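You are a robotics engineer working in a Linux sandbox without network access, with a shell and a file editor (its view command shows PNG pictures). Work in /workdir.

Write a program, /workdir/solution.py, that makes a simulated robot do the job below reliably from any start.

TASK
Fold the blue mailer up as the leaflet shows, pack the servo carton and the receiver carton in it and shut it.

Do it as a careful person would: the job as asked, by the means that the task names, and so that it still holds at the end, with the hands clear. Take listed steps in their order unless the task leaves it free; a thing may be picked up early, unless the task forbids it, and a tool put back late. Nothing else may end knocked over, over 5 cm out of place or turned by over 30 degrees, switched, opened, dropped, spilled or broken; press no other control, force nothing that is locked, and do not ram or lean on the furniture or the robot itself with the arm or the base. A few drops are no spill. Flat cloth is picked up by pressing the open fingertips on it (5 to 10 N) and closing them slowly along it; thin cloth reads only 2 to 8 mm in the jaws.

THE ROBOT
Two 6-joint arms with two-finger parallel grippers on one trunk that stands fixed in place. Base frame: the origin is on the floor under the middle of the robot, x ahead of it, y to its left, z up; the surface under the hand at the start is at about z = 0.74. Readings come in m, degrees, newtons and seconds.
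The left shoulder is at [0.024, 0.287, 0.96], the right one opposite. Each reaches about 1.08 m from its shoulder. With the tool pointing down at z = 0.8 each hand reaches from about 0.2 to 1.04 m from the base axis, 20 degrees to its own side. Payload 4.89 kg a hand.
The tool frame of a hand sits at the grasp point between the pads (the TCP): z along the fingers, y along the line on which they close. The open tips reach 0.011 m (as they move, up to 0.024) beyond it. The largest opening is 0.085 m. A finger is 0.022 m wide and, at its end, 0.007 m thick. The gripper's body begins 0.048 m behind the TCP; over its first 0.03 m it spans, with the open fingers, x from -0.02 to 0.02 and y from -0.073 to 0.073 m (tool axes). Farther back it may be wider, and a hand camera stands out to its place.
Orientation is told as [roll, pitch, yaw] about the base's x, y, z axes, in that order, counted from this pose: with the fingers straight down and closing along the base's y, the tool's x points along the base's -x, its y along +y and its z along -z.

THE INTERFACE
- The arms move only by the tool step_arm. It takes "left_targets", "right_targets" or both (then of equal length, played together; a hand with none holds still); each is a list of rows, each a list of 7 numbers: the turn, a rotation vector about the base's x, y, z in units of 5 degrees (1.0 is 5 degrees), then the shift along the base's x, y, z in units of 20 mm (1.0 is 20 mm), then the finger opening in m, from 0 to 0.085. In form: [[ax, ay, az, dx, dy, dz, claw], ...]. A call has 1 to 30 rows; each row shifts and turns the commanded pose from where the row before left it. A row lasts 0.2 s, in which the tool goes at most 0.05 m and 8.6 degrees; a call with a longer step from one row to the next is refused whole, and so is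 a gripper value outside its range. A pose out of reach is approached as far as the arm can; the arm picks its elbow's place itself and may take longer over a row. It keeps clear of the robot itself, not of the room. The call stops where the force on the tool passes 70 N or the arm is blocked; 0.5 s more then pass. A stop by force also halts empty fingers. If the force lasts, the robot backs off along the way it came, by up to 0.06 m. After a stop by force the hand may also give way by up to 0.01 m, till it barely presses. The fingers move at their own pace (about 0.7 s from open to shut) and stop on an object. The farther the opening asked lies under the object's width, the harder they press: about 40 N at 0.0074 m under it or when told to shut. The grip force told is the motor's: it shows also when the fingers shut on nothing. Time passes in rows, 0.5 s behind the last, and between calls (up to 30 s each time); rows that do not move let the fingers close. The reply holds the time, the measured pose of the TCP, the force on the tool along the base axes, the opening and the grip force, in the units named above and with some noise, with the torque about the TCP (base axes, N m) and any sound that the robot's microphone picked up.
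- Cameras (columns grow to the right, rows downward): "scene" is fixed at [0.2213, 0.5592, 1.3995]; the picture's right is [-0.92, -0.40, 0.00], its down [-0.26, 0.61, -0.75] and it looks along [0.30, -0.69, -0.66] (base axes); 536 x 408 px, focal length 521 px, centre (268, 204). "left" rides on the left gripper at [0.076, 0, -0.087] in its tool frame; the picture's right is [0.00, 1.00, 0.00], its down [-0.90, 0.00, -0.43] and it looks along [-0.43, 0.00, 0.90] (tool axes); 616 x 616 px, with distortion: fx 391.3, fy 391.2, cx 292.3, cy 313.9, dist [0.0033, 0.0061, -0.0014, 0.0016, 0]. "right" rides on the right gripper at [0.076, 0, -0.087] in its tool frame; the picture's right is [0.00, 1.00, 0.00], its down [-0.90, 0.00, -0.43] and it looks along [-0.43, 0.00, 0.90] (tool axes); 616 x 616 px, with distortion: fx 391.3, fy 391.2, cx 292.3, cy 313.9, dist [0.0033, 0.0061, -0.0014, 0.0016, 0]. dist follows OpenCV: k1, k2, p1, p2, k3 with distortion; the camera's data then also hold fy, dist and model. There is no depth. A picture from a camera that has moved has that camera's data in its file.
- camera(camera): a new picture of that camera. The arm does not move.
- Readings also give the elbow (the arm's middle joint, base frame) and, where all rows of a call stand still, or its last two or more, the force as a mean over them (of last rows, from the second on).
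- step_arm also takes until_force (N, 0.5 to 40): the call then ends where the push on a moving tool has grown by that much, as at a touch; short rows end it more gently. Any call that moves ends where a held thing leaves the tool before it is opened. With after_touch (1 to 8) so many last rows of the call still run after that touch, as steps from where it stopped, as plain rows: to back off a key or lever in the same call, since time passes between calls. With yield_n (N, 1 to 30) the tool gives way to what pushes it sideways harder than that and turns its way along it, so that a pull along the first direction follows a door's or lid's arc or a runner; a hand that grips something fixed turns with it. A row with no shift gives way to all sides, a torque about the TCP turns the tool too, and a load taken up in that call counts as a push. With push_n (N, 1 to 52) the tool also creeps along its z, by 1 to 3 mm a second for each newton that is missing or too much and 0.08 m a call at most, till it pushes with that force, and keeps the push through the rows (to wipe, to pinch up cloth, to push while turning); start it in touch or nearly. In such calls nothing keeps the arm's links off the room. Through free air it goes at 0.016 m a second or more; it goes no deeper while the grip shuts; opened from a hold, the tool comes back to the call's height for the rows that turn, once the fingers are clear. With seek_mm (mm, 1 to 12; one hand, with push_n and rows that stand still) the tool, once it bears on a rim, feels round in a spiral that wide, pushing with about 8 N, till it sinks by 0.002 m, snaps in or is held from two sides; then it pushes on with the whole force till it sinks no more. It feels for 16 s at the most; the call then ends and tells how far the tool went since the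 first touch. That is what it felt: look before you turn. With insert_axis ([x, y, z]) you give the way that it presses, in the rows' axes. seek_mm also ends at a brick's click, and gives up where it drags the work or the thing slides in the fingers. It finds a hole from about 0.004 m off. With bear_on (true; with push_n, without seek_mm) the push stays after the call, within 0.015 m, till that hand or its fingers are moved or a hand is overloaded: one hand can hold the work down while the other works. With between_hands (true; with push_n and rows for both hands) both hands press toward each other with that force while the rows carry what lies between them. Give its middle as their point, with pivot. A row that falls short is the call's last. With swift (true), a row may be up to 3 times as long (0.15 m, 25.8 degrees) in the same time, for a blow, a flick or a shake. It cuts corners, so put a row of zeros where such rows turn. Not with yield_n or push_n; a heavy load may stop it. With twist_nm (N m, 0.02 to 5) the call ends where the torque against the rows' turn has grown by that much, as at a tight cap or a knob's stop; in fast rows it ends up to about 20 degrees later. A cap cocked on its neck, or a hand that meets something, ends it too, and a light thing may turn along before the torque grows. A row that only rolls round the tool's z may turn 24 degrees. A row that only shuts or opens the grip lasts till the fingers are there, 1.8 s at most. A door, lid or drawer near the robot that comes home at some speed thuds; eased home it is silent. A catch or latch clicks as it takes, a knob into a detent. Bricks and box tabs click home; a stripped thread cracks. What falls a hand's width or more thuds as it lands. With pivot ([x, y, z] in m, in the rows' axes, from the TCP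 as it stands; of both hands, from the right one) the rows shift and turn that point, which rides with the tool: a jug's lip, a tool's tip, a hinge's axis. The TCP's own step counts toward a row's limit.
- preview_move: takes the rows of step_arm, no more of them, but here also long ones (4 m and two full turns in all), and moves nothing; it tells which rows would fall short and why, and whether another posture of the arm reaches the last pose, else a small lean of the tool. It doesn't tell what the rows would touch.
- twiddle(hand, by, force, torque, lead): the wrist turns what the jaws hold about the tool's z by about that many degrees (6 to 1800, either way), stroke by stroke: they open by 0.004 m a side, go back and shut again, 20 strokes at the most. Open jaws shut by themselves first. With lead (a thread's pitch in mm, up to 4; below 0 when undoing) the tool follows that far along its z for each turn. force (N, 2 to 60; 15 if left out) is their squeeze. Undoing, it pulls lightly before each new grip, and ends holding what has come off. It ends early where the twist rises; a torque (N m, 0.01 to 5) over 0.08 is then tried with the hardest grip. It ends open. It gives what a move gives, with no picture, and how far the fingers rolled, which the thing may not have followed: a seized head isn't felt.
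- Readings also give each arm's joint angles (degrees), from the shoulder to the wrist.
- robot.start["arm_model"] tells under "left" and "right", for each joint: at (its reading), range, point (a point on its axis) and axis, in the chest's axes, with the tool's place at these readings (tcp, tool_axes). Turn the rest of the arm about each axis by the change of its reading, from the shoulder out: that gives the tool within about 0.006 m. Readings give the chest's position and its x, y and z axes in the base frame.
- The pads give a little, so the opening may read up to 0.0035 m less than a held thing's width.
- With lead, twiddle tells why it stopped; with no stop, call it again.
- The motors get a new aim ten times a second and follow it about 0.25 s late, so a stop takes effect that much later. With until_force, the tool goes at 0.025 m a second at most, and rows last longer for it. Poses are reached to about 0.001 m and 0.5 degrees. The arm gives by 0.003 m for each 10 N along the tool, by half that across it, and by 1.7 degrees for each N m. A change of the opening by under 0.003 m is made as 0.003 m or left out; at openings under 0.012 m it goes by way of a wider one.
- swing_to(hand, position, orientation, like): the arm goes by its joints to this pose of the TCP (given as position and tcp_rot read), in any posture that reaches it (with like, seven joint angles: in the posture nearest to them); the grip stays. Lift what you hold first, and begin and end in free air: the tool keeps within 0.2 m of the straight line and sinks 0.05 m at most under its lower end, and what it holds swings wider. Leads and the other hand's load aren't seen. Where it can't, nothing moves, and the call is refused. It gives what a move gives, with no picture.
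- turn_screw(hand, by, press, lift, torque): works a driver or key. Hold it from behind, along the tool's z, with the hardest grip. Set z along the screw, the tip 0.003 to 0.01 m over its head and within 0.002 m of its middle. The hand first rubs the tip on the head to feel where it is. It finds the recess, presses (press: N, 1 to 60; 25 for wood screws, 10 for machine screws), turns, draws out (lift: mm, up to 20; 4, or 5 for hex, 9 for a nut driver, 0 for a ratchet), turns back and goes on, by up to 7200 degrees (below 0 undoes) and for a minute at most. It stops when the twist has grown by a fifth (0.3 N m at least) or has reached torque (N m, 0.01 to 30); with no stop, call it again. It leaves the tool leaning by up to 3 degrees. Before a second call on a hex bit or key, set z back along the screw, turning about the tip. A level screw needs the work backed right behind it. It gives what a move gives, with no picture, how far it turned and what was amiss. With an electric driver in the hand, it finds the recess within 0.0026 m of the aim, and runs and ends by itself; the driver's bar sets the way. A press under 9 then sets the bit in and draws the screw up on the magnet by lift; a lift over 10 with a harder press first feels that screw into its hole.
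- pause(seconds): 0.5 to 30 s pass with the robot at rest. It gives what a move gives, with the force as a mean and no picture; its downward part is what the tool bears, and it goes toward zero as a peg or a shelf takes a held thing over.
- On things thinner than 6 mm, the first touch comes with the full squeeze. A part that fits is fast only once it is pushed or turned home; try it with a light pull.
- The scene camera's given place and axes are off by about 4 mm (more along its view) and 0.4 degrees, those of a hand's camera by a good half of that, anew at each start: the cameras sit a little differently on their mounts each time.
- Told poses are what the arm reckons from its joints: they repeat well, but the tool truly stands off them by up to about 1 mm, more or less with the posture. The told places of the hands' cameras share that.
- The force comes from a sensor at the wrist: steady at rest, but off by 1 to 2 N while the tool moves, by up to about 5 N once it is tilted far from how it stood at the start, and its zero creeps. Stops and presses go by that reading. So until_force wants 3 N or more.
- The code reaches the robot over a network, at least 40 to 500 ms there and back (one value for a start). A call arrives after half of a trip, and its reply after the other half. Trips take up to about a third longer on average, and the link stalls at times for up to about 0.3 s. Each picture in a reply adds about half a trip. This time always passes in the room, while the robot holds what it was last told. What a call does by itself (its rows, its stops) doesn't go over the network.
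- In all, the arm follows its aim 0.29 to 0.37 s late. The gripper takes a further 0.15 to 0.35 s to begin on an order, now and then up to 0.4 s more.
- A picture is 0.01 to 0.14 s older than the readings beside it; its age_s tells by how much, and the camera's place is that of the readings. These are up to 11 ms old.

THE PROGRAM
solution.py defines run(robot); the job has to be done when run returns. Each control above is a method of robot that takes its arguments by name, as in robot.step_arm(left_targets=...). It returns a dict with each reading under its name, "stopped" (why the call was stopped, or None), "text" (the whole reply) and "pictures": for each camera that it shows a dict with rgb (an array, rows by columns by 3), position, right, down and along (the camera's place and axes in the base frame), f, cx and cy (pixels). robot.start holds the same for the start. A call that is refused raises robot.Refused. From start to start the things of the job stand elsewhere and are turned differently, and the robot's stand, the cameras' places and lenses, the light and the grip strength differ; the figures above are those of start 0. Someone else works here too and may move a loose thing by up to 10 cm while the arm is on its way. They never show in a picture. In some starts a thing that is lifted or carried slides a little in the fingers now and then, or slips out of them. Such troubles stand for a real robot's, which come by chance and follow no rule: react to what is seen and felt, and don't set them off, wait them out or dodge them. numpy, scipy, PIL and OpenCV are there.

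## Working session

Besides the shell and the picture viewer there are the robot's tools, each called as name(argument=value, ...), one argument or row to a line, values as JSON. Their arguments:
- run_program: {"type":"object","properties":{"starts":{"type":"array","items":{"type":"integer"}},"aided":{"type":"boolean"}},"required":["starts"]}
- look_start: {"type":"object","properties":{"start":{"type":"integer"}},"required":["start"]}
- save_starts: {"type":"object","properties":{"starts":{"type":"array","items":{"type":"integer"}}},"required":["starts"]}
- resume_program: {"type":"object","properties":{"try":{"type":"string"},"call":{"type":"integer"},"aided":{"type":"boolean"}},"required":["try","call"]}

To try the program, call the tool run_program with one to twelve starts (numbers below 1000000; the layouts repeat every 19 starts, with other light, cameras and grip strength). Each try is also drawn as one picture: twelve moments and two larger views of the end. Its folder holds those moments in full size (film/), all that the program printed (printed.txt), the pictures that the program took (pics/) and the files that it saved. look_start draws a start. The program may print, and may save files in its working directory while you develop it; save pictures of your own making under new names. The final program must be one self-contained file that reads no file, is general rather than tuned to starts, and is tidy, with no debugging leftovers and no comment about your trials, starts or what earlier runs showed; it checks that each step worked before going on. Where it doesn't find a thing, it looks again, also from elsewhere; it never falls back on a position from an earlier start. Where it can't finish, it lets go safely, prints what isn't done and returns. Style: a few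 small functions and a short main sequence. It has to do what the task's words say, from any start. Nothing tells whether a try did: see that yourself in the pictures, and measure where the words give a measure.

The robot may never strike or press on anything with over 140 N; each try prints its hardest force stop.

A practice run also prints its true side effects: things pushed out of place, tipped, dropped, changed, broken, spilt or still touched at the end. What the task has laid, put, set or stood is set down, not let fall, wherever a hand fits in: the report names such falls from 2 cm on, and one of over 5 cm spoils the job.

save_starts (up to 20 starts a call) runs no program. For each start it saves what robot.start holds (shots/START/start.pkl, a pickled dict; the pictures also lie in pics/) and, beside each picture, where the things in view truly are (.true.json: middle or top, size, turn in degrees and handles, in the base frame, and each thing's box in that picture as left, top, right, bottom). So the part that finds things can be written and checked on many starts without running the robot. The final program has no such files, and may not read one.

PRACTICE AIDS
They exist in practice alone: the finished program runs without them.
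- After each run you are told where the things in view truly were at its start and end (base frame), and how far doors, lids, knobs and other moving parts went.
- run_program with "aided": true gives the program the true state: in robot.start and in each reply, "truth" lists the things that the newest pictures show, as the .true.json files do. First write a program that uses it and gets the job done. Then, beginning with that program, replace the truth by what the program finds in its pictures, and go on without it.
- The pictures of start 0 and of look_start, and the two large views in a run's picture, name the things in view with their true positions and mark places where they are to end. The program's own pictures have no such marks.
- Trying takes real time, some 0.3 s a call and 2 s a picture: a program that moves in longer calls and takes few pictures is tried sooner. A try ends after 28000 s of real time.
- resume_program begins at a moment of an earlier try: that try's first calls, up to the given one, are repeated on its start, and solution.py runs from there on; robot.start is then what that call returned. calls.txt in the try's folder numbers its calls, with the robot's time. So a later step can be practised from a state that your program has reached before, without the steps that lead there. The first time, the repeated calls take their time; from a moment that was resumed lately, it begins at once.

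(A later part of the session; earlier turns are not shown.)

View /workdir/dev/m2.png

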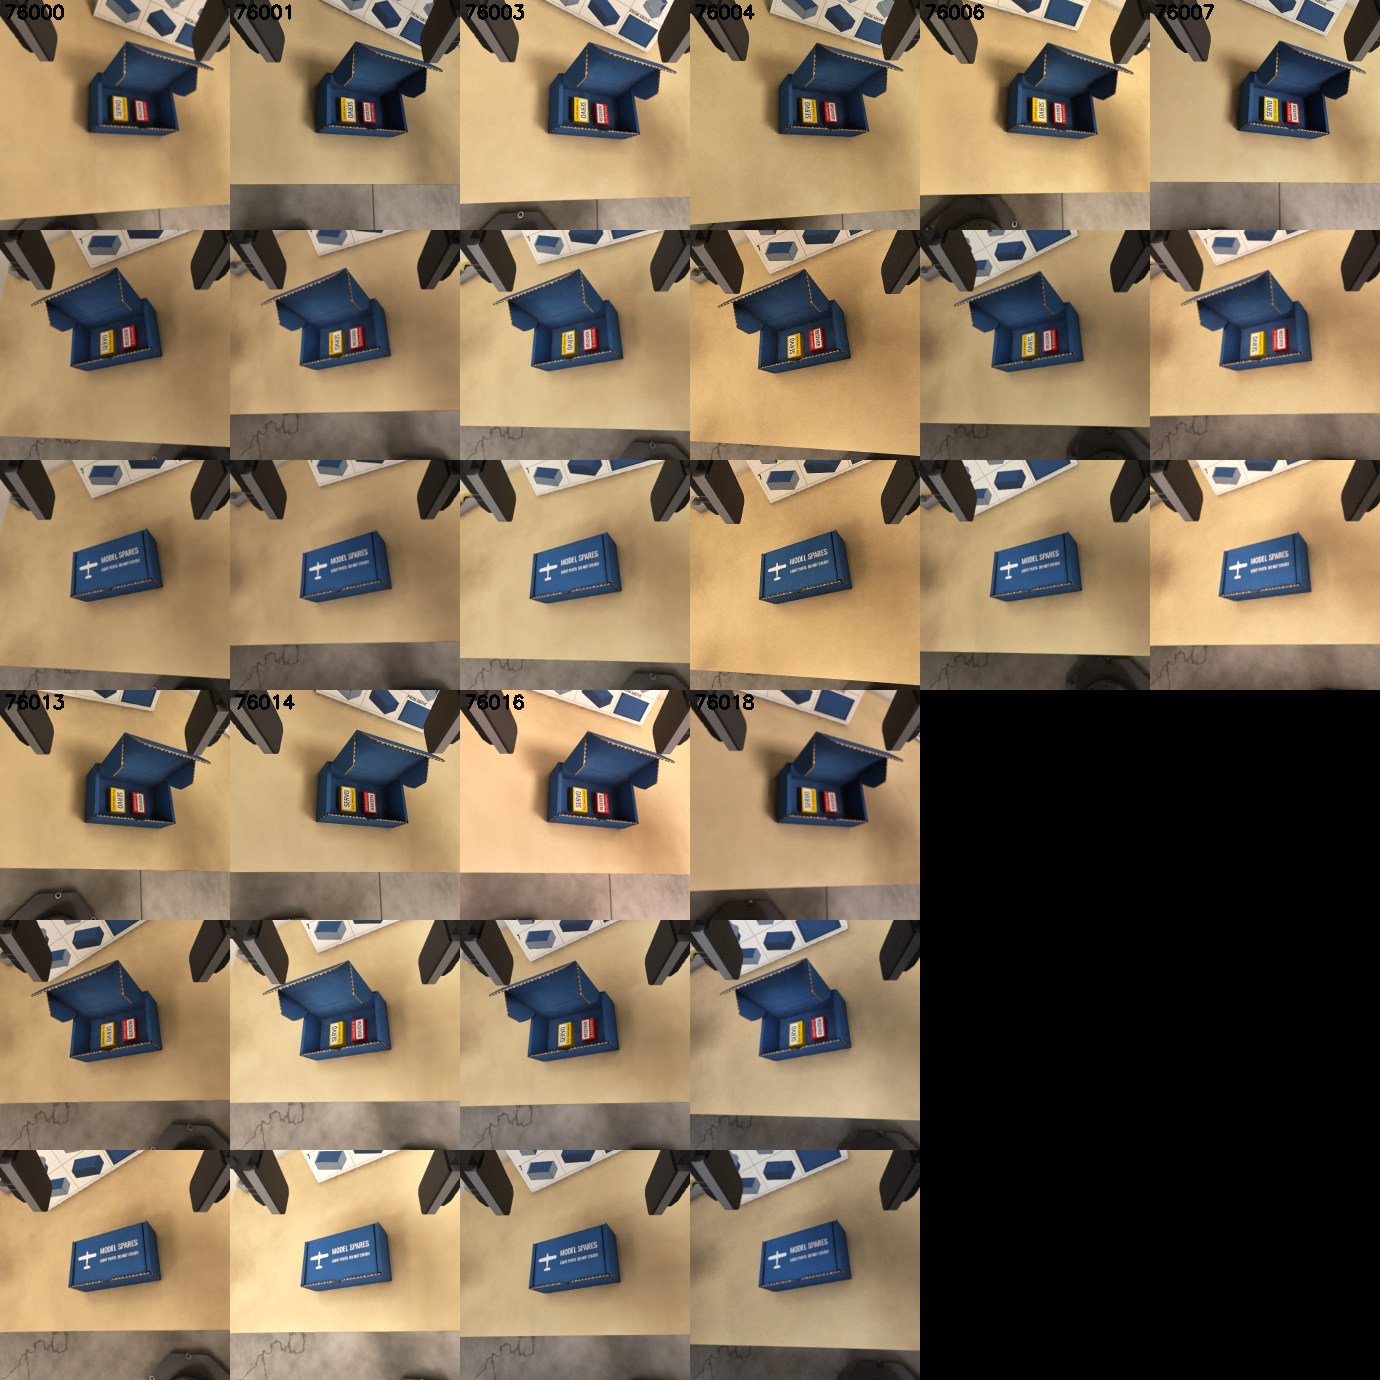

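View /workdir/dev/m1.png

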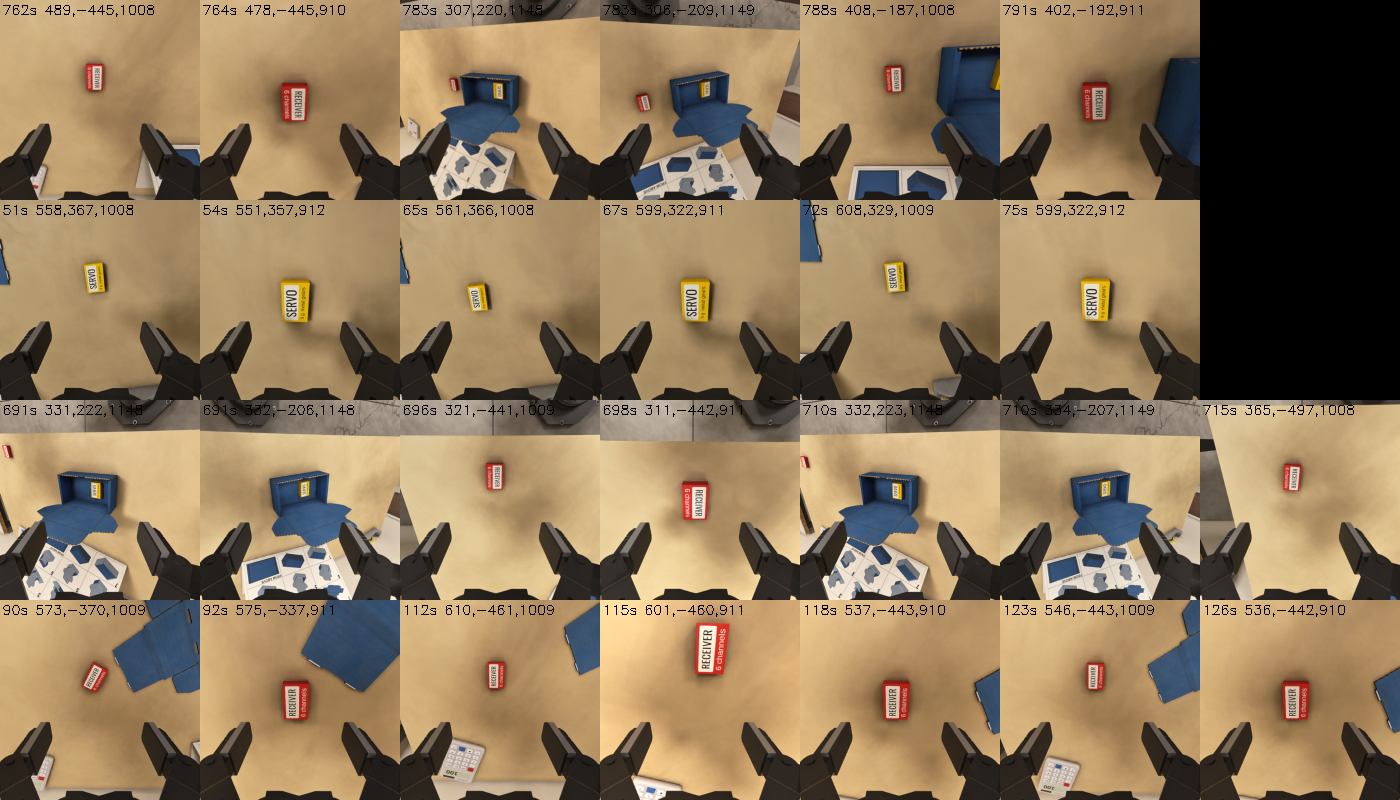

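run_program(
  starts=[76002,76005,76008,76009,76010,76011,76012,76015,76017,2014],
)

```text
start 76002: the program ran to its end; ended at 1001 s after 422 calls; force stops 1, the hardest at 70 N; side effects: none; picture: runs/065_start76002/film.png
truly, at the start (base frame, m): blue mailer middle [0.606, -0.011, 0.741], turned -94.0 degrees; servo carton middle [0.788, 0.265, 0.749], turned -146.0 degrees; blue mailer inside top [0.61, -0.011, 0.743], turned -94.0 degrees; receiver carton middle [0.533, -0.283, 0.748], turned 89.0 degrees; blue mailer right inner wall middle [0.591, -0.209, 0.741], turned to 0.0 degrees (shut 90.0, open 0.0); blue mailer right wall top middle [0.594, -0.175, 0.741], turned to 0.0 degrees (shut 90.0, open 0.0); blue mailer right outer wall middle [0.596, -0.141, 0.741], turned to -0.0 degrees (shut 90.0, open 0.0); blue mailer right back ear middle [0.683, -0.137, 0.741], turned to 0.0 degrees (shut 90.0, open 0.0); blue mailer right lid wing middle [0.772, -0.134, 0.741], turned to 0.0 degrees (shut 90.0, open 0.0); blue mailer right front ear middle [0.511, -0.124, 0.741], turned to -0.0 degrees (shut 90.0, open 0.0); blue mailer back wall middle [0.694, -0.017, 0.741], turned to -0.0 degrees (shut 90.0, open 0.0); blue mailer left front ear middle [0.528, 0.115, 0.741], turned to -0.0 degrees (shut 90.0, open 0.0); blue mailer left inner wall middle [0.621, 0.188, 0.741], turned to 0.0 degrees (shut 90.0, open 0.0); blue mailer left wall top middle [0.618, 0.154, 0.741], turned to 0.0 degrees (shut 90.0, open 0.0); blue mailer left outer wall middle [0.615, 0.119, 0.741], turned to -0.0 degrees (shut 90.0, open 0.0); blue mailer lid middle [0.78, -0.024, 0.741], turned to -0.0 degrees (shut 90.0, open 0.0)
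truly, at the end (base frame, m): blue mailer middle [0.568, 0.005, 0.741], turned -87.0 degrees; blue mailer left wall top middle [0.563, 0.1, 0.804], turned to 90.8 degrees (shut 90.0, open 0.0); blue mailer right wall top middle [0.572, -0.09, 0.804], turned to 91.9 degrees (shut 90.0, open 0.0); blue mailer left outer wall middle [0.563, 0.104, 0.773], turned to 89.6 degrees (shut 90.0, open 0.0); blue mailer right outer wall middle [0.572, -0.093, 0.773], turned to 89.6 degrees (shut 90.0, open 0.0); blue mailer left lid wing middle [0.565, 0.091, 0.779], turned to 92.8 degrees (shut 90.0, open 0.0); blue mailer right lid wing middle [0.572, -0.08, 0.779], turned to 92.8 degrees (shut 90.0, open 0.0); blue mailer right inner wall middle [0.572, -0.086, 0.773], turned to 87.5 degrees (shut 90.0, open 0.0); blue mailer lid middle [0.568, 0.005, 0.802], turned to 91.2 degrees (shut 90.0, open 0.0); blue mailer front wall middle [0.511, 0.003, 0.773], turned to 89.2 degrees (shut 90.0, open 0.0); blue mailer tuck flap middle [0.514, 0.003, 0.772], turned to 88.4 degrees (shut 90.0, open 0.0); blue mailer back wall middle [0.623, 0.008, 0.773], turned to 91.2 degrees (shut 90.0, open 0.0)
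truly, parts that move: blue mailer right inner wall turns from 90 (shut) to 0 (open) degrees: 0 at the start, -0.1 to 109.4 on the way, 87.5 at the end; blue mailer right wall top turns from 90 (shut) to 0 (open) degrees: 0 at the start, -0.1 to 99.5 on the way, 91.9 at the end; blue mailer right outer wall turns from 90 (shut) to 0 (open) degrees: -0 at the start, -0 to 90.4 on the way, 89.6 at the end; blue mailer right back ear turns from 90 (shut) to 0 (open) degrees: 0 at the start, -60.2 to 149.7 on the way, 89.5 at the end; blue mailer right lid wing turns from 90 (shut) to 0 (open) degrees: 0 at the start, 0 to 158.8 on the way, 92.8 at the end; blue mailer right front ear turns from 90 (shut) to 0 (open) degrees: -0 at the start, -52 to 151.3 on the way, 89.5 at the end; blue mailer back wall turns from 90 (shut) to 0 (open) degrees: -0 at the start, -0 to 157.2 on the way, 91.2 at the end; blue mailer left front ear turns from 90 (shut) to 0 (open) degrees: -0 at the start, -52 to 151.6 on the way, 89.5 at the end
The mailer is folded, packed and shut.

start 76005: the program ran to its end; ended at 1028 s after 419 calls; force stops 0; side effects: none; picture: runs/065_start76005/film.png
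truly, at the start (base frame, m): blue mailer middle [0.545, 0.032, 0.741], turned -60.0 degrees; servo carton middle [0.527, 0.381, 0.749], turned 146.0 degrees; blue mailer inside top [0.548, 0.034, 0.743], turned -60.0 degrees; receiver carton middle [0.594, -0.25, 0.748], turned 25.0 degrees; blue mailer right front ear middle [0.531, -0.115, 0.741], turned to -0.0 degrees (shut 90.0, open 0.0); blue mailer left lid wing middle [0.64, 0.216, 0.741], turned to 0.0 degrees (shut 90.0, open 0.0); blue mailer right wall top middle [0.628, -0.11, 0.741], turned to 0.0 degrees (shut 90.0, open 0.0); blue mailer right inner wall middle [0.646, -0.14, 0.741], turned to 0.0 degrees (shut 90.0, open 0.0); blue mailer right outer wall middle [0.611, -0.08, 0.741], turned to -0.0 degrees (shut 90.0, open 0.0); blue mailer left back ear middle [0.559, 0.179, 0.741], turned to 0.0 degrees (shut 90.0, open 0.0); blue mailer front wall middle [0.469, -0.012, 0.741], turned to 0.0 degrees (shut 90.0, open 0.0); blue mailer tuck flap middle [0.767, 0.162, 0.741], turned to -0.0 degrees (shut 90.0, open 0.0); blue mailer right back ear middle [0.68, -0.027, 0.741], turned to 0.0 degrees (shut 90.0, open 0.0); blue mailer lid middle [0.695, 0.121, 0.741], turned to -0.0 degrees (shut 90.0, open 0.0); blue mailer left inner wall middle [0.444, 0.204, 0.741], turned to 0.0 degrees (shut 90.0, open 0.0); blue mailer left wall top middle [0.461, 0.174, 0.741], turned to 0.0 degrees (shut 90.0, open 0.0)
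truly, at the end (base frame, m): blue mailer middle [0.568, 0.002, 0.741], turned -90.0 degrees; blue mailer right wall top middle [0.568, -0.093, 0.804], turned to 91.8 degrees (shut 90.0, open 0.0); blue mailer left wall top middle [0.568, 0.097, 0.805], turned to 90.4 degrees (shut 90.0, open 0.0); blue mailer right outer wall middle [0.568, -0.096, 0.773], turned to 89.6 degrees (shut 90.0, open 0.0); blue mailer left outer wall middle [0.568, 0.101, 0.773], turned to 89.6 degrees (shut 90.0, open 0.0); blue mailer right inner wall middle [0.568, -0.089, 0.773], turned to 87.5 degrees (shut 90.0, open 0.0); blue mailer right lid wing middle [0.569, -0.084, 0.779], turned to 93.1 degrees (shut 90.0, open 0.0); blue mailer left lid wing middle [0.569, 0.088, 0.779], turned to 92.6 degrees (shut 90.0, open 0.0); blue mailer left inner wall middle [0.568, 0.094, 0.773], turned to 89.0 degrees (shut 90.0, open 0.0); blue mailer lid middle [0.568, 0.002, 0.802], turned to 91.2 degrees (shut 90.0, open 0.0); blue mailer front wall middle [0.511, 0.002, 0.773], turned to 89.2 degrees (shut 90.0, open 0.0); blue mailer tuck flap middle [0.514, 0.002, 0.772], turned to 88.4 degrees (shut 90.0, open 0.0); blue mailer back wall middle [0.624, 0.002, 0.773], turned to 91.2 degrees (shut 90.0, open 0.0)
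truly, parts that move: blue mailer right front ear turns from 90 (shut) to 0 (open) degrees: -0 at the start, -45 to 152.2 on the way, 89.5 at the end; blue mailer left lid wing turns from 90 (shut) to 0 (open) degrees: 0 at the start, 0 to 158.3 on the way, 92.6 at the end; blue mailer right wall top turns from 90 (shut) to 0 (open) degrees: 0 at the start, 0 to 99.6 on the way, 91.8 at the end; blue mailer right inner wall turns from 90 (shut) to 0 (open) degrees: 0 at the start, 0 to 108.2 on the way, 87.5 at the end; blue mailer right outer wall turns from 90 (shut) to 0 (open) degrees: -0 at the start, -0 to 90.4 on the way, 89.6 at the end; blue mailer left back ear turns from 90 (shut) to 0 (open) degrees: 0 at the start, -52.4 to 149.1 on the way, 89.5 at the end; blue mailer front wall turns from 90 (shut) to 0 (open) degrees: 0 at the start, 0 to 152.8 on the way, 89.2 at the end; blue mailer tuck flap turns from 90 (shut) to 0 (open) degrees: -0 at the start, -0 to 111.7 on the way, 88.4 at the end
The mailer is folded, packed and shut.

start 76008: the program ran to its end; ended at 850 s after 389 calls; force stops 0; side effects: none; picture: runs/065_start76008/film.png
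truly, at the start (base frame, m): blue mailer middle [0.493, -0.086, 0.741], turned -86.0 degrees; servo carton middle [0.538, 0.316, 0.749], turned -128.0 degrees; blue mailer inside top [0.497, -0.086, 0.743], turned -86.0 degrees; receiver carton middle [0.676, -0.319, 0.748], turned 12.0 degrees; blue mailer left lid wing middle [0.66, 0.036, 0.741], turned to 0.0 degrees (shut 90.0, open 0.0); blue mailer left back ear middle [0.571, 0.04, 0.741], turned to 0.0 degrees (shut 90.0, open 0.0); blue mailer left inner wall middle [0.479, 0.113, 0.741], turned to 0.0 degrees (shut 90.0, open 0.0); blue mailer left wall top middle [0.482, 0.079, 0.741], turned to 0.0 degrees (shut 90.0, open 0.0); blue mailer left outer wall middle [0.484, 0.044, 0.741], turned to -0.0 degrees (shut 90.0, open 0.0); blue mailer right inner wall middle [0.507, -0.284, 0.741], turned to 0.0 degrees (shut 90.0, open 0.0); blue mailer right wall top middle [0.505, -0.25, 0.741], turned to 0.0 degrees (shut 90.0, open 0.0); blue mailer right back ear middle [0.588, -0.199, 0.741], turned to 0.0 degrees (shut 90.0, open 0.0); blue mailer right lid wing middle [0.675, -0.184, 0.741], turned to 0.0 degrees (shut 90.0, open 0.0); blue mailer tuck flap middle [0.75, -0.068, 0.741], turned to -0.0 degrees (shut 90.0, open 0.0); blue mailer lid middle [0.667, -0.074, 0.741], turned to -0.0 degrees (shut 90.0, open 0.0); blue mailer right outer wall middle [0.502, -0.216, 0.741], turned to -0.0 degrees (shut 90.0, open 0.0)
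truly, at the end (base frame, m): blue mailer middle [0.578, -0.319, 0.741], turned -85.0 degrees; servo carton middle [0.564, -0.201, 0.749], turned -175.0 degrees; blue mailer inside top [0.582, -0.318, 0.743], turned -85.0 degrees; receiver carton middle [0.699, -0.41, 0.748], turned 0.0 degrees; blue mailer left lid wing middle [0.625, -0.204, 0.86], turned to 0.7 degrees (shut 90.0, open 0.0); blue mailer right lid wing middle [0.643, -0.424, 0.86], turned to 0.0 degrees (shut 90.0, open 0.0); blue mailer left wall top middle [0.57, -0.224, 0.805], turned to 88.5 degrees (shut 90.0, open 0.0); blue mailer right wall top middle [0.585, -0.414, 0.804], turned to 93.4 degrees (shut 90.0, open 0.0); blue mailer left outer wall middle [0.569, -0.221, 0.773], turned to 89.6 degrees (shut 90.0, open 0.0); blue mailer right outer wall middle [0.586, -0.417, 0.773], turned to 89.6 degrees (shut 90.0, open 0.0); blue mailer right inner wall middle [0.585, -0.41, 0.773], turned to 86.0 degrees (shut 90.0, open 0.0); blue mailer right back ear middle [0.617, -0.411, 0.772], turned to 89.5 degrees (shut 90.0, open 0.0); blue mailer tuck flap middle [0.634, -0.314, 0.942], turned to 0.8 degrees (shut 90.0, open 0.0); blue mailer lid middle [0.634, -0.314, 0.859], turned to 0.5 degrees (shut 90.0, open 0.0); blue mailer front wall middle [0.521, -0.323, 0.773], turned to 89.6 degrees (shut 90.0, open 0.0); blue mailer back wall middle [0.634, -0.314, 0.773], turned to 89.5 degrees (shut 90.0, open 0.0)
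truly, parts that move: blue mailer left lid wing turns from 90 (shut) to 0 (open) degrees: 0 at the start, 0 to 1.1 on the way, 0.7 at the end; blue mailer left back ear turns from 90 (shut) to 0 (open) degrees: 0 at the start, -61.5 to 146.9 on the way, 89.5 at the end; blue mailer left inner wall turns from 90 (shut) to 0 (open) degrees: 0 at the start, 0 to 109.6 on the way, 90.8 at the end; blue mailer left wall top turns from 90 (shut) to 0 (open) degrees: 0 at the start, 0 to 96.1 on the way, 88.5 at the end; blue mailer left outer wall turns from 90 (shut) to 0 (open) degrees: -0 at the start, -0.2 to 90.4 on the way, 89.6 at the end; blue mailer right inner wall turns from 90 (shut) to 0 (open) degrees: 0 at the start, -0.1 to 110.2 on the way, 86 at the end; blue mailer right wall top turns from 90 (shut) to 0 (open) degrees: 0 at the start, -0.1 to 99.6 on the way, 93.4 at the end; blue mailer right back ear turns from 90 (shut) to 0 (open) degrees: 0 at the start, -61.5 to 150.6 on the way, 89.5 at the end
A step failed at 705 s: stopped in row 26 (left hand): the held thing left the tool; the commanded pose is now the measured one.
A step failed at 740 s: the result does not look as it should.
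A step failed at 776 s: the result does not look as it should.
A step failed at 812 s: the result does not look as it should.
A step failed at 848 s: the result does not look as it should.
Stopped: the result does not look as it should. Not done: packing the cartons; folding the lid's flaps; shutting the lid.

start 76009: the program ran to its end; ended at 924 s after 428 calls; force stops 0; side effects: none; picture: runs/065_start76009/film.png
truly, at the start (base frame, m): blue mailer middle [0.613, 0.124, 0.741], turned -49.0 degrees; servo carton middle [0.524, 0.417, 0.749], turned 2.0 degrees; blue mailer inside top [0.616, 0.127, 0.743], turned -49.0 degrees; receiver carton middle [0.776, -0.216, 0.748], turned 6.0 degrees; blue mailer right front ear middle [0.625, -0.023, 0.741], turned to -0.0 degrees (shut 90.0, open 0.0); blue mailer front wall middle [0.546, 0.067, 0.741], turned to 0.0 degrees (shut 90.0, open 0.0); blue mailer right outer wall middle [0.698, 0.026, 0.741], turned to -0.0 degrees (shut 90.0, open 0.0); blue mailer right wall top middle [0.72, -0.001, 0.741], turned to 0.0 degrees (shut 90.0, open 0.0); blue mailer right inner wall middle [0.743, -0.027, 0.741], turned to 0.0 degrees (shut 90.0, open 0.0); blue mailer left back ear middle [0.6, 0.272, 0.741], turned to 0.0 degrees (shut 90.0, open 0.0); blue mailer left front ear middle [0.469, 0.159, 0.741], turned to -0.0 degrees (shut 90.0, open 0.0); blue mailer left inner wall middle [0.483, 0.275, 0.741], turned to 0.0 degrees (shut 90.0, open 0.0); blue mailer left lid wing middle [0.674, 0.322, 0.741], turned to 0.0 degrees (shut 90.0, open 0.0); blue mailer left wall top middle [0.505, 0.249, 0.741], turned to 0.0 degrees (shut 90.0, open 0.0); blue mailer right back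 ear middle [0.757, 0.09, 0.741], turned to 0.0 degrees (shut 90.0, open 0.0); blue mailer left outer wall middle [0.528, 0.223, 0.741], turned to -0.0 degrees (shut 90.0, open 0.0)
truly, at the end (base frame, m): blue mailer middle [0.561, 0.0, 0.741], turned -89.0 degrees; blue mailer left wall top middle [0.56, 0.095, 0.804], turned to 91.1 degrees (shut 90.0, open 0.0); blue mailer right wall top middle [0.563, -0.095, 0.804], turned to 92.0 degrees (shut 90.0, open 0.0); blue mailer left outer wall middle [0.56, 0.099, 0.773], turned to 89.6 degrees (shut 90.0, open 0.0); blue mailer right outer wall middle [0.563, -0.098, 0.773], turned to 89.6 degrees (shut 90.0, open 0.0); blue mailer left inner wall middle [0.56, 0.092, 0.773], turned to 88.3 degrees (shut 90.0, open 0.0); blue mailer left lid wing middle [0.561, 0.085, 0.779], turned to 94.8 degrees (shut 90.0, open 0.0); blue mailer right inner wall middle [0.563, -0.091, 0.773], turned to 87.4 degrees (shut 90.0, open 0.0); blue mailer right lid wing middle [0.563, -0.085, 0.779], turned to 95.0 degrees (shut 90.0, open 0.0); blue mailer lid middle [0.561, 0.0, 0.802], turned to 91.2 degrees (shut 90.0, open 0.0); blue mailer front wall middle [0.504, -0.001, 0.773], turned to 89.2 degrees (shut 90.0, open 0.0); blue mailer tuck flap middle [0.507, -0.001, 0.772], turned to 88.4 degrees (shut 90.0, open 0.0); blue mailer back wall middle [0.617, 0.001, 0.773], turned to 91.2 degrees (shut 90.0, open 0.0)
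truly, parts that move: blue mailer right front ear turns from 90 (shut) to 0 (open) degrees: -0 at the start, -50.4 to 150.4 on the way, 89.5 at the end; blue mailer front wall turns from 90 (shut) to 0 (open) degrees: 0 at the start, 0 to 154.3 on the way, 89.2 at the end; blue mailer right outer wall turns from 90 (shut) to 0 (open) degrees: -0 at the start, -0.4 to 90.4 on the way, 89.6 at the end; blue mailer right wall top turns from 90 (shut) to 0 (open) degrees: 0 at the start, 0 to 99.3 on the way, 92 at the end; blue mailer right inner wall turns from 90 (shut) to 0 (open) degrees: 0 at the start, 0 to 109.9 on the way, 87.4 at the end; blue mailer left back ear turns from 90 (shut) to 0 (open) degrees: 0 at the start, -39.8 to 148.6 on the way, 89.5 at the end; blue mailer left front ear turns from 90 (shut) to 0 (open) degrees: -0 at the start, -50.4 to 150.2 on the way, 89.5 at the end; blue mailer left inner wall turns from 90 (shut) to 0 (open) degrees: 0 at the start, 0 to 110.9 on the way, 88.3 at the end
A step failed at 678 s: stopped in row 20 (left hand): the held thing left the tool; the commanded pose is now the measured one.
The mailer is folded, packed and shut.

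start 76010: the program ran to its end; ended at 981 s after 418 calls; force stops 0; side effects: none; picture: runs/065_start76010/film.png
truly, at the start (base frame, m): blue mailer middle [0.589, -0.012, 0.741], turned -63.0 degrees; servo carton middle [0.634, 0.248, 0.749], turned -27.0 degrees; blue mailer inside top [0.592, -0.01, 0.743], turned -63.0 degrees; receiver carton middle [0.526, -0.328, 0.748], turned -69.0 degrees; blue mailer left lid wing middle [0.694, 0.166, 0.741], turned to 0.0 degrees (shut 90.0, open 0.0); blue mailer left back ear middle [0.611, 0.135, 0.741], turned to 0.0 degrees (shut 90.0, open 0.0); blue mailer left inner wall middle [0.498, 0.165, 0.741], turned to 0.0 degrees (shut 90.0, open 0.0); blue mailer left wall top middle [0.513, 0.135, 0.741], turned to 0.0 degrees (shut 90.0, open 0.0); blue mailer left outer wall middle [0.529, 0.104, 0.741], turned to -0.0 degrees (shut 90.0, open 0.0); blue mailer right inner wall middle [0.68, -0.189, 0.741], turned to 0.0 degrees (shut 90.0, open 0.0); blue mailer right front ear middle [0.566, -0.158, 0.741], turned to -0.0 degrees (shut 90.0, open 0.0); blue mailer right wall top middle [0.664, -0.158, 0.741], turned to 0.0 degrees (shut 90.0, open 0.0); blue mailer right outer wall middle [0.648, -0.127, 0.741], turned to -0.0 degrees (shut 90.0, open 0.0); blue mailer lid middle [0.744, 0.068, 0.741], turned to -0.0 degrees (shut 90.0, open 0.0); blue mailer back wall middle [0.667, 0.029, 0.741], turned to -0.0 degrees (shut 90.0, open 0.0); blue mailer tuck flap middle [0.817, 0.106, 0.741], turned to -0.0 degrees (shut 90.0, open 0.0)
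truly, at the end (base frame, m): blue mailer right wall top middle [0.568, -0.092, 0.804], turned to 91.7 degrees (shut 90.0, open 0.0); blue mailer left wall top middle [0.56, 0.099, 0.804], turned to 90.7 degrees (shut 90.0, open 0.0); blue mailer right outer wall middle [0.568, -0.095, 0.773], turned to 89.6 degrees (shut 90.0, open 0.0); blue mailer left outer wall middle [0.56, 0.102, 0.773], turned to 89.6 degrees (shut 90.0, open 0.0); blue mailer right inner wall middle [0.568, -0.088, 0.773], turned to 87.7 degrees (shut 90.0, open 0.0); blue mailer right lid wing middle [0.569, -0.082, 0.779], turned to 93.1 degrees (shut 90.0, open 0.0); blue mailer left lid wing middle [0.561, 0.089, 0.779], turned to 94.2 degrees (shut 90.0, open 0.0); blue mailer lid middle [0.564, 0.003, 0.802], turned to 91.2 degrees (shut 90.0, open 0.0); blue mailer front wall middle [0.507, 0.001, 0.773], turned to 89.2 degrees (shut 90.0, open 0.0); blue mailer tuck flap middle [0.51, 0.001, 0.772], turned to 88.4 degrees (shut 90.0, open 0.0); blue mailer back wall middle [0.62, 0.006, 0.773], turned to 91.2 degrees (shut 90.0, open 0.0)
truly, parts that move: blue mailer left lid wing turns from 90 (shut) to 0 (open) degrees: 0 at the start, 0 to 160.9 on the way, 94.2 at the end; blue mailer left back ear turns from 90 (shut) to 0 (open) degrees: 0 at the start, -55.1 to 150.2 on the way, 89.5 at the end; blue mailer left inner wall turns from 90 (shut) to 0 (open) degrees: 0 at the start, 0 to 109.4 on the way, 88.7 at the end; blue mailer left wall top turns from 90 (shut) to 0 (open) degrees: 0 at the start, 0 to 94.1 on the way, 90.7 at the end; blue mailer left outer wall turns from 90 (shut) to 0 (open) degrees: -0 at the start, -0.2 to 90.4 on the way, 89.6 at the end; blue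 mailer right inner wall turns from 90 (shut) to 0 (open) degrees: 0 at the start, 0 to 109.4 on the way, 87.7 at the end; blue mailer right front ear turns from 90 (shut) to 0 (open) degrees: -0 at the start, -44.1 to 153.1 on the way, 89.5 at the end; blue mailer right wall top turns from 90 (shut) to 0 (open) degrees: 0 at the start, -0.1 to 99.3 on the way, 91.7 at the end
The mailer is folded, packed and shut.

start 76011: the program ran to its end; ended at 1012 s after 419 calls; force stops 0; side effects: none; picture: runs/065_start76011/film.png
truly, at the start (base frame, m): blue mailer middle [0.501, 0.037, 0.741], turned -55.0 degrees; servo carton middle [0.466, 0.36, 0.749], turned -110.0 degrees; blue mailer inside top [0.505, 0.039, 0.743], turned -55.0 degrees; receiver carton middle [0.73, -0.174, 0.748], turned -84.0 degrees; blue mailer left lid wing middle [0.581, 0.228, 0.741], turned to 0.0 degrees (shut 90.0, open 0.0); blue mailer left back ear middle [0.503, 0.185, 0.741], turned to 0.0 degrees (shut 90.0, open 0.0); blue mailer tuck flap middle [0.712, 0.185, 0.741], turned to -0.0 degrees (shut 90.0, open 0.0); blue mailer lid middle [0.644, 0.137, 0.741], turned to -0.0 degrees (shut 90.0, open 0.0); blue mailer right inner wall middle [0.616, -0.126, 0.741], turned to 0.0 degrees (shut 90.0, open 0.0); blue mailer right wall top middle [0.596, -0.098, 0.741], turned to 0.0 degrees (shut 90.0, open 0.0); blue mailer back wall middle [0.573, 0.088, 0.741], turned to -0.0 degrees (shut 90.0, open 0.0); blue mailer right front ear middle [0.5, -0.111, 0.741], turned to -0.0 degrees (shut 90.0, open 0.0); blue mailer right outer wall middle [0.576, -0.069, 0.741], turned to -0.0 degrees (shut 90.0, open 0.0); blue mailer left wall top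 middle [0.406, 0.171, 0.741], turned to 0.0 degrees (shut 90.0, open 0.0); blue mailer left outer wall middle [0.426, 0.143, 0.741], turned to -0.0 degrees (shut 90.0, open 0.0); blue mailer left inner wall middle [0.387, 0.199, 0.741], turned to 0.0 degrees (shut 90.0, open 0.0)
truly, at the end (base frame, m): blue mailer middle [0.567, 0.001, 0.741], turned -90.0 degrees; blue mailer left wall top middle [0.566, 0.096, 0.804], turned to 90.7 degrees (shut 90.0, open 0.0); blue mailer right wall top middle [0.567, -0.094, 0.804], turned to 92.0 degrees (shut 90.0, open 0.0); blue mailer left outer wall middle [0.566, 0.1, 0.773], turned to 89.6 degrees (shut 90.0, open 0.0); blue mailer right outer wall middle [0.567, -0.098, 0.773], turned to 89.6 degrees (shut 90.0, open 0.0); blue mailer left lid wing middle [0.567, 0.087, 0.779], turned to 92.2 degrees (shut 90.0, open 0.0); blue mailer right inner wall middle [0.567, -0.09, 0.773], turned to 87.4 degrees (shut 90.0, open 0.0); blue mailer right lid wing middle [0.568, -0.085, 0.779], turned to 93.6 degrees (shut 90.0, open 0.0); blue mailer lid middle [0.567, 0.001, 0.802], turned to 91.2 degrees (shut 90.0, open 0.0); blue mailer front wall middle [0.51, 0.001, 0.773], turned to 89.2 degrees (shut 90.0, open 0.0); blue mailer tuck flap middle [0.513, 0.001, 0.772], turned to 88.4 degrees (shut 90.0, open 0.0); blue mailer back wall middle [0.622, 0.001, 0.773], turned to 91.2 degrees (shut 90.0, open 0.0)
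truly, parts that move: blue mailer left lid wing turns from 90 (shut) to 0 (open) degrees: 0 at the start, 0 to 158.9 on the way, 92.2 at the end; blue mailer left back ear turns from 90 (shut) to 0 (open) degrees: 0 at the start, -55.9 to 151.9 on the way, 89.5 at the end; blue mailer tuck flap turns from 90 (shut) to 0 (open) degrees: -0 at the start, -0 to 112.5 on the way, 88.4 at the end; blue mailer lid turns from 90 (shut) to 0 (open) degrees: -0 at the start, -5.3 to 91.2 on the way, 91.2 at the end; blue mailer right inner wall turns from 90 (shut) to 0 (open) degrees: 0 at the start, 0 to 108.5 on the way, 87.4 at the end; blue mailer right wall top turns from 90 (shut) to 0 (open) degrees: 0 at the start, 0 to 99.5 on the way, 92 at the end; blue mailer back wall turns from 90 (shut) to 0 (open) degrees: -0 at the start, -0 to 155.9 on the way, 91.2 at the end; blue mailer right front ear turns from 90 (shut) to 0 (open) degrees: -0 at the start, -51.1 to 152 on the way, 89.5 at the end
The mailer is folded, packed and shut.

start 76012: the program ran to its end; ended at 963 s after 425 calls; force stops 0; side effects: none; picture: runs/065_start76012/film.png
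truly, at the start (base frame, m): blue mailer middle [0.438, -0.043, 0.741], turned -65.0 degrees; servo carton middle [0.627, 0.241, 0.749], turned -18.0 degrees; blue mailer inside top [0.442, -0.042, 0.743], turned -65.0 degrees; receiver carton middle [0.425, -0.39, 0.748], turned -144.0 degrees; blue mailer right inner wall middle [0.521, -0.224, 0.741], turned to 0.0 degrees (shut 90.0, open 0.0); blue mailer left lid wing middle [0.55, 0.13, 0.741], turned to 0.0 degrees (shut 90.0, open 0.0); blue mailer right wall top middle [0.507, -0.193, 0.741], turned to 0.0 degrees (shut 90.0, open 0.0); blue mailer tuck flap middle [0.671, 0.064, 0.741], turned to -0.0 degrees (shut 90.0, open 0.0); blue mailer right outer wall middle [0.492, -0.162, 0.741], turned to -0.0 degrees (shut 90.0, open 0.0); blue mailer lid middle [0.596, 0.03, 0.741], turned to -0.0 degrees (shut 90.0, open 0.0); blue mailer right back ear middle [0.567, -0.116, 0.741], turned to 0.0 degrees (shut 90.0, open 0.0); blue mailer left back ear middle [0.466, 0.102, 0.741], turned to 0.0 degrees (shut 90.0, open 0.0); blue mailer right front ear middle [0.409, -0.189, 0.741], turned to -0.0 degrees (shut 90.0, open 0.0); blue mailer back wall middle [0.518, -0.007, 0.741], turned to -0.0 degrees (shut 90.0, open 0.0); blue mailer right lid wing middle [0.643, -0.07, 0.741], turned to 0.0 degrees (shut 90.0, open 0.0); leaflet middle [0.886, -0.031, 0.873], turned -94.0 degrees
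truly, at the end (base frame, m): blue mailer middle [0.502, 0.004, 0.741], turned -88.0 degrees; blue mailer left wall top middle [0.498, 0.099, 0.804], turned to 90.5 degrees (shut 90.0, open 0.0); blue mailer right wall top middle [0.506, -0.091, 0.804], turned to 92.0 degrees (shut 90.0, open 0.0); blue mailer left outer wall middle [0.498, 0.103, 0.773], turned to 89.6 degrees (shut 90.0, open 0.0); blue mailer right outer wall middle [0.507, -0.094, 0.773], turned to 89.6 degrees (shut 90.0, open 0.0); blue mailer left lid wing middle [0.5, 0.09, 0.779], turned to 93.8 degrees (shut 90.0, open 0.0); blue mailer right lid wing middle [0.507, -0.082, 0.779], turned to 92.4 degrees (shut 90.0, open 0.0); blue mailer right inner wall middle [0.506, -0.087, 0.773], turned to 87.4 degrees (shut 90.0, open 0.0); blue mailer lid middle [0.503, 0.004, 0.802], turned to 91.2 degrees (shut 90.0, open 0.0); blue mailer front wall middle [0.446, 0.002, 0.773], turned to 89.2 degrees (shut 90.0, open 0.0); blue mailer tuck flap middle [0.449, 0.002, 0.772], turned to 88.4 degrees (shut 90.0, open 0.0); blue mailer back wall middle [0.558, 0.007, 0.773], turned to 91.2 degrees (shut 90.0, open 0.0)
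truly, parts that move: blue mailer right inner wall turns from 90 (shut) to 0 (open) degrees: 0 at the start, 0 to 109.3 on the way, 87.4 at the end; blue mailer left lid wing turns from 90 (shut) to 0 (open) degrees: 0 at the start, 0 to 160.7 on the way, 93.8 at the end; blue mailer right wall top turns from 90 (shut) to 0 (open) degrees: 0 at the start, 0 to 99.6 on the way, 92 at the end; blue mailer tuck flap turns from 90 (shut) to 0 (open) degrees: -0 at the start, -0 to 113.8 on the way, 88.4 at the end; blue mailer right outer wall turns from 90 (shut) to 0 (open) degrees: -0 at the start, -0 to 90.4 on the way, 89.6 at the end; blue mailer lid turns from 90 (shut) to 0 (open) degrees: -0 at the start, -5.6 to 91.2 on the way, 91.2 at the end; blue mailer right back ear turns from 90 (shut) to 0 (open) degrees: 0 at the start, -60.3 to 148.4 on the way, 89.5 at the end; blue mailer left back ear turns from 90 (shut) to 0 (open) degrees: 0 at the start, -60.3 to 148.1 on the way, 89.5 at the end
The mailer is folded, packed and shut.

start 76015: the program ran to its end; ended at 940 s after 415 calls; force stops 1, the hardest at 70 N; side effects: none; picture: runs/065_start76015/film.png
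truly, at the start (base frame, m): blue mailer middle [0.599, 0.085, 0.741], turned -99.0 degrees; servo carton middle [0.52, 0.4, 0.749], turned -22.0 degrees; blue mailer inside top [0.603, 0.085, 0.743], turned -99.0 degrees; receiver carton middle [0.682, -0.234, 0.748], turned 157.0 degrees; blue mailer right inner wall middle [0.567, -0.111, 0.741], turned to 0.0 degrees (shut 90.0, open 0.0); blue mailer left inner wall middle [0.63, 0.282, 0.741], turned to 0.0 degrees (shut 90.0, open 0.0); blue mailer right wall top middle [0.572, -0.077, 0.741], turned to 0.0 degrees (shut 90.0, open 0.0); blue mailer right outer wall middle [0.578, -0.043, 0.741], turned to -0.0 degrees (shut 90.0, open 0.0); blue mailer left wall top middle [0.625, 0.248, 0.741], turned to 0.0 degrees (shut 90.0, open 0.0); blue mailer right front ear middle [0.494, -0.019, 0.741], turned to -0.0 degrees (shut 90.0, open 0.0); blue mailer right back ear middle [0.665, -0.047, 0.741], turned to 0.0 degrees (shut 90.0, open 0.0); blue mailer left outer wall middle [0.619, 0.214, 0.741], turned to -0.0 degrees (shut 90.0, open 0.0); blue mailer left back ear middle [0.703, 0.19, 0.741], turned to 0.0 degrees (shut 90.0, open 0.0); blue mailer left front ear middle [0.532, 0.218, 0.741], turned to -0.0 degrees (shut 90.0, open 0.0); blue mailer right lid wing middle [0.754, -0.051, 0.741], turned to 0.0 degrees (shut 90.0, open 0.0); blue mailer front wall middle [0.512, 0.099, 0.741], turned to 0.0 degrees (shut 90.0, open 0.0)
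truly, at the end (base frame, m): blue mailer right wall top middle [0.568, -0.093, 0.804], turned to 92.0 degrees (shut 90.0, open 0.0); blue mailer left wall top middle [0.565, 0.098, 0.804], turned to 90.6 degrees (shut 90.0, open 0.0); blue mailer right outer wall middle [0.568, -0.096, 0.773], turned to 89.6 degrees (shut 90.0, open 0.0); blue mailer left outer wall middle [0.565, 0.101, 0.773], turned to 89.6 degrees (shut 90.0, open 0.0); blue mailer right lid wing middle [0.569, -0.084, 0.779], turned to 92.2 degrees (shut 90.0, open 0.0); blue mailer right inner wall middle [0.568, -0.089, 0.773], turned to 87.4 degrees (shut 90.0, open 0.0); blue mailer left lid wing middle [0.566, 0.088, 0.779], turned to 93.1 degrees (shut 90.0, open 0.0); blue mailer lid middle [0.567, 0.003, 0.802], turned to 91.2 degrees (shut 90.0, open 0.0); blue mailer front wall middle [0.51, 0.002, 0.773], turned to 89.2 degrees (shut 90.0, open 0.0); blue mailer tuck flap middle [0.513, 0.002, 0.772], turned to 88.4 degrees (shut 90.0, open 0.0); blue mailer back wall middle [0.622, 0.003, 0.773], turned to 91.2 degrees (shut 90.0, open 0.0)
truly, parts that move: blue mailer right inner wall turns from 90 (shut) to 0 (open) degrees: 0 at the start, 0 to 108.9 on the way, 87.4 at the end; blue mailer left inner wall turns from 90 (shut) to 0 (open) degrees: 0 at the start, 0 to 109 on the way, 88.8 at the end; blue mailer right wall top turns from 90 (shut) to 0 (open) degrees: 0 at the start, 0 to 99.5 on the way, 92 at the end; blue mailer right outer wall turns from 90 (shut) to 0 (open) degrees: -0 at the start, -0 to 90.4 on the way, 89.6 at the end; blue mailer left wall top turns from 90 (shut) to 0 (open) degrees: 0 at the start, 0 to 94.4 on the way, 90.6 at the end; blue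 mailer right front ear turns from 90 (shut) to 0 (open) degrees: -0 at the start, -48.8 to 151.7 on the way, 89.5 at the end; blue mailer right back ear turns from 90 (shut) to 0 (open) degrees: 0 at the start, -51.6 to 149.3 on the way, 89.5 at the end; blue mailer left outer wall turns from 90 (shut) to 0 (open) degrees: -0 at the start, -0.2 to 90.4 on the way, 89.6 at the end
The mailer is folded, packed and shut.

start 76017: the program ran to its end; ended at 908 s after 418 calls; force stops 0; side effects: none; picture: runs/065_start76017/film.png
truly, at the start (base frame, m): blue mailer middle [0.542, 0.005, 0.741], turned -51.0 degrees; servo carton middle [0.46, 0.267, 0.749], turned -76.0 degrees; blue mailer inside top [0.545, 0.007, 0.743], turned -51.0 degrees; receiver carton middle [0.516, -0.231, 0.748], turned 35.0 degrees; blue mailer left back ear middle [0.533, 0.153, 0.741], turned to 0.0 degrees (shut 90.0, open 0.0); blue mailer left lid wing middle [0.608, 0.201, 0.741], turned to 0.0 degrees (shut 90.0, open 0.0); blue mailer left wall top middle [0.438, 0.133, 0.741], turned to 0.0 degrees (shut 90.0, open 0.0); blue mailer left outer wall middle [0.46, 0.106, 0.741], turned to -0.0 degrees (shut 90.0, open 0.0); blue mailer left inner wall middle [0.416, 0.159, 0.741], turned to 0.0 degrees (shut 90.0, open 0.0); blue mailer right front ear middle [0.55, -0.143, 0.741], turned to -0.0 degrees (shut 90.0, open 0.0); blue mailer back wall middle [0.61, 0.06, 0.741], turned to -0.0 degrees (shut 90.0, open 0.0); blue mailer lid middle [0.677, 0.115, 0.741], turned to -0.0 degrees (shut 90.0, open 0.0); blue mailer right outer wall middle [0.623, -0.096, 0.741], turned to -0.0 degrees (shut 90.0, open 0.0); blue mailer right wall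 top middle [0.645, -0.123, 0.741], turned to 0.0 degrees (shut 90.0, open 0.0); blue mailer right inner wall middle [0.667, -0.15, 0.741], turned to 0.0 degrees (shut 90.0, open 0.0); blue mailer front wall middle [0.473, -0.05, 0.741], turned to 0.0 degrees (shut 90.0, open 0.0)
truly, at the end (base frame, m): blue mailer middle [0.483, -0.001, 0.741], turned -89.0 degrees; blue mailer left wall top middle [0.481, 0.094, 0.804], turned to 91.0 degrees (shut 90.0, open 0.0); blue mailer right wall top middle [0.486, -0.096, 0.804], turned to 92.4 degrees (shut 90.0, open 0.0); blue mailer left outer wall middle [0.481, 0.098, 0.773], turned to 89.6 degrees (shut 90.0, open 0.0); blue mailer right outer wall middle [0.486, -0.099, 0.773], turned to 89.6 degrees (shut 90.0, open 0.0); blue mailer right front ear middle [0.454, -0.097, 0.772], turned to 89.5 degrees (shut 90.0, open 0.0); blue mailer left inner wall middle [0.481, 0.091, 0.773], turned to 88.4 degrees (shut 90.0, open 0.0); blue mailer left lid wing middle [0.482, 0.085, 0.779], turned to 93.1 degrees (shut 90.0, open 0.0); blue mailer right lid wing middle [0.486, -0.087, 0.779], turned to 92.8 degrees (shut 90.0, open 0.0); blue mailer right inner wall middle [0.485, -0.092, 0.773], turned to 87.0 degrees (shut 90.0, open 0.0); blue mailer lid middle [0.483, -0.001, 0.802], turned to 91.2 degrees (shut 90.0, open 0.0); blue mailer front wall middle [0.426, -0.002, 0.773], turned to 89.2 degrees (shut 90.0, open 0.0); blue mailer tuck flap middle [0.429, -0.002, 0.772], turned to 88.4 degrees (shut 90.0, open 0.0); blue mailer back wall middle [0.539, 0.001, 0.773], turned to 91.2 degrees (shut 90.0, open 0.0)
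truly, parts that move: blue mailer left back ear turns from 90 (shut) to 0 (open) degrees: 0 at the start, -58.5 to 148.6 on the way, 89.5 at the end; blue mailer left lid wing turns from 90 (shut) to 0 (open) degrees: 0 at the start, 0 to 159.9 on the way, 93.1 at the end; blue mailer left wall top turns from 90 (shut) to 0 (open) degrees: 0 at the start, 0 to 95.8 on the way, 91 at the end; blue mailer left outer wall turns from 90 (shut) to 0 (open) degrees: -0 at the start, -0.2 to 90.4 on the way, 89.6 at the end; blue mailer left inner wall turns from 90 (shut) to 0 (open) degrees: 0 at the start, 0 to 109.4 on the way, 88.4 at the end; blue mailer right front ear turns from 90 (shut) to 0 (open) degrees: -0 at the start, -48.9 to 152.5 on the way, 89.5 at the end; blue mailer back wall turns from 90 (shut) to 0 (open) degrees: -0 at the start, -0 to 156.7 on the way, 91.2 at the end; blue mailer lid turns from 90 (shut) to 0 (open) degrees: -0 at the start, -5.8 to 91.2 on the way, 91.2 at the end
The mailer is folded, packed and shut.

start 2014: the program ran to its end; ended at 945 s after 416 calls; force stops 0; side effects: none; picture: runs/065_start2014/film.png
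truly, at the start (base frame, m): blue mailer middle [0.491, -0.07, 0.741], turned 157.0 degrees; servo carton middle [0.455, 0.192, 0.749], turned -44.0 degrees; blue mailer inside top [0.489, -0.073, 0.743], turned 157.0 degrees; receiver carton middle [0.545, -0.372, 0.748], turned 70.0 degrees; blue mailer front wall middle [0.525, 0.011, 0.741], turned to 0.0 degrees (shut 90.0, open 0.0); blue mailer right front ear middle [0.415, 0.057, 0.741], turned to -0.0 degrees (shut 90.0, open 0.0); blue mailer left front ear middle [0.635, -0.037, 0.741], turned to -0.0 degrees (shut 90.0, open 0.0); blue mailer right outer wall middle [0.371, -0.019, 0.741], turned to -0.0 degrees (shut 90.0, open 0.0); blue mailer right wall top middle [0.339, -0.005, 0.741], turned to 0.0 degrees (shut 90.0, open 0.0); blue mailer right inner wall middle [0.308, 0.008, 0.741], turned to 0.0 degrees (shut 90.0, open 0.0); blue mailer left outer wall middle [0.611, -0.121, 0.741], turned to -0.0 degrees (shut 90.0, open 0.0); blue mailer left lid wing middle [0.524, -0.274, 0.741], turned to 0.0 degrees (shut 90.0, open 0.0); blue mailer left wall top middle [0.643, -0.134, 0.741], turned to 0.0 degrees (shut 90.0, open 0.0); blue mailer back wall middle [0.456, -0.151, 0.741], turned to -0.0 degrees (shut 90.0, open 0.0); blue mailer right back ear middle [0.347, -0.103, 0.741], turned to 0.0 degrees (shut 90.0, open 0.0); blue mailer left inner wall middle [0.674, -0.148, 0.741], turned to 0.0 degrees (shut 90.0, open 0.0)
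truly, at the end (base frame, m): blue mailer middle [0.476, 0.01, 0.741], turned -87.0 degrees; blue mailer left wall top middle [0.471, 0.105, 0.804], turned to 91.1 degrees (shut 90.0, open 0.0); blue mailer right wall top middle [0.481, -0.085, 0.804], turned to 92.1 degrees (shut 90.0, open 0.0); blue mailer left outer wall middle [0.471, 0.109, 0.773], turned to 89.6 degrees (shut 90.0, open 0.0); blue mailer right outer wall middle [0.481, -0.088, 0.773], turned to 89.6 degrees (shut 90.0, open 0.0); blue mailer left inner wall middle [0.471, 0.102, 0.773], turned to 88.3 degrees (shut 90.0, open 0.0); blue mailer right inner wall middle [0.481, -0.081, 0.773], turned to 87.2 degrees (shut 90.0, open 0.0); blue mailer left lid wing middle [0.472, 0.095, 0.779], turned to 95.4 degrees (shut 90.0, open 0.0); blue mailer right lid wing middle [0.481, -0.075, 0.779], turned to 94.1 degrees (shut 90.0, open 0.0); blue mailer lid middle [0.476, 0.01, 0.802], turned to 91.2 degrees (shut 90.0, open 0.0); blue mailer front wall middle [0.419, 0.007, 0.773], turned to 89.2 degrees (shut 90.0, open 0.0); blue mailer tuck flap middle [0.422, 0.007, 0.772], turned to 88.4 degrees (shut 90.0, open 0.0); blue mailer back wall middle [0.532, 0.013, 0.773], turned to 91.2 degrees (shut 90.0, open 0.0); leaflet middle [0.839, -0.1, 0.873], turned -90.0 degrees
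truly, parts that move: blue mailer front wall turns from 90 (shut) to 0 (open) degrees: 0 at the start, 0 to 155.4 on the way, 89.2 at the end; blue mailer right front ear turns from 90 (shut) to 0 (open) degrees: -0 at the start, -54.3 to 150.5 on the way, 89.5 at the end; blue mailer left front ear turns from 90 (shut) to 0 (open) degrees: -0 at the start, -54.3 to 152.7 on the way, 89.5 at the end; blue mailer right outer wall turns from 90 (shut) to 0 (open) degrees: -0 at the start, -0 to 90.4 on the way, 89.6 at the end; blue mailer right wall top turns from 90 (shut) to 0 (open) degrees: 0 at the start, 0 to 99.5 on the way, 92.1 at the end; blue mailer right inner wall turns from 90 (shut) to 0 (open) degrees: 0 at the start, 0 to 109 on the way, 87.2 at the end; blue mailer left outer wall turns from 90 (shut) to 0 (open) degrees: -0 at the start, -0.2 to 90.4 on the way, 89.6 at the end; blue mailer left lid wing turns from 90 (shut) to 0 (open) degrees: 0 at the start, 0 to 163.2 on the way, 95.4 at the end
The mailer is folded, packed and shut.
```

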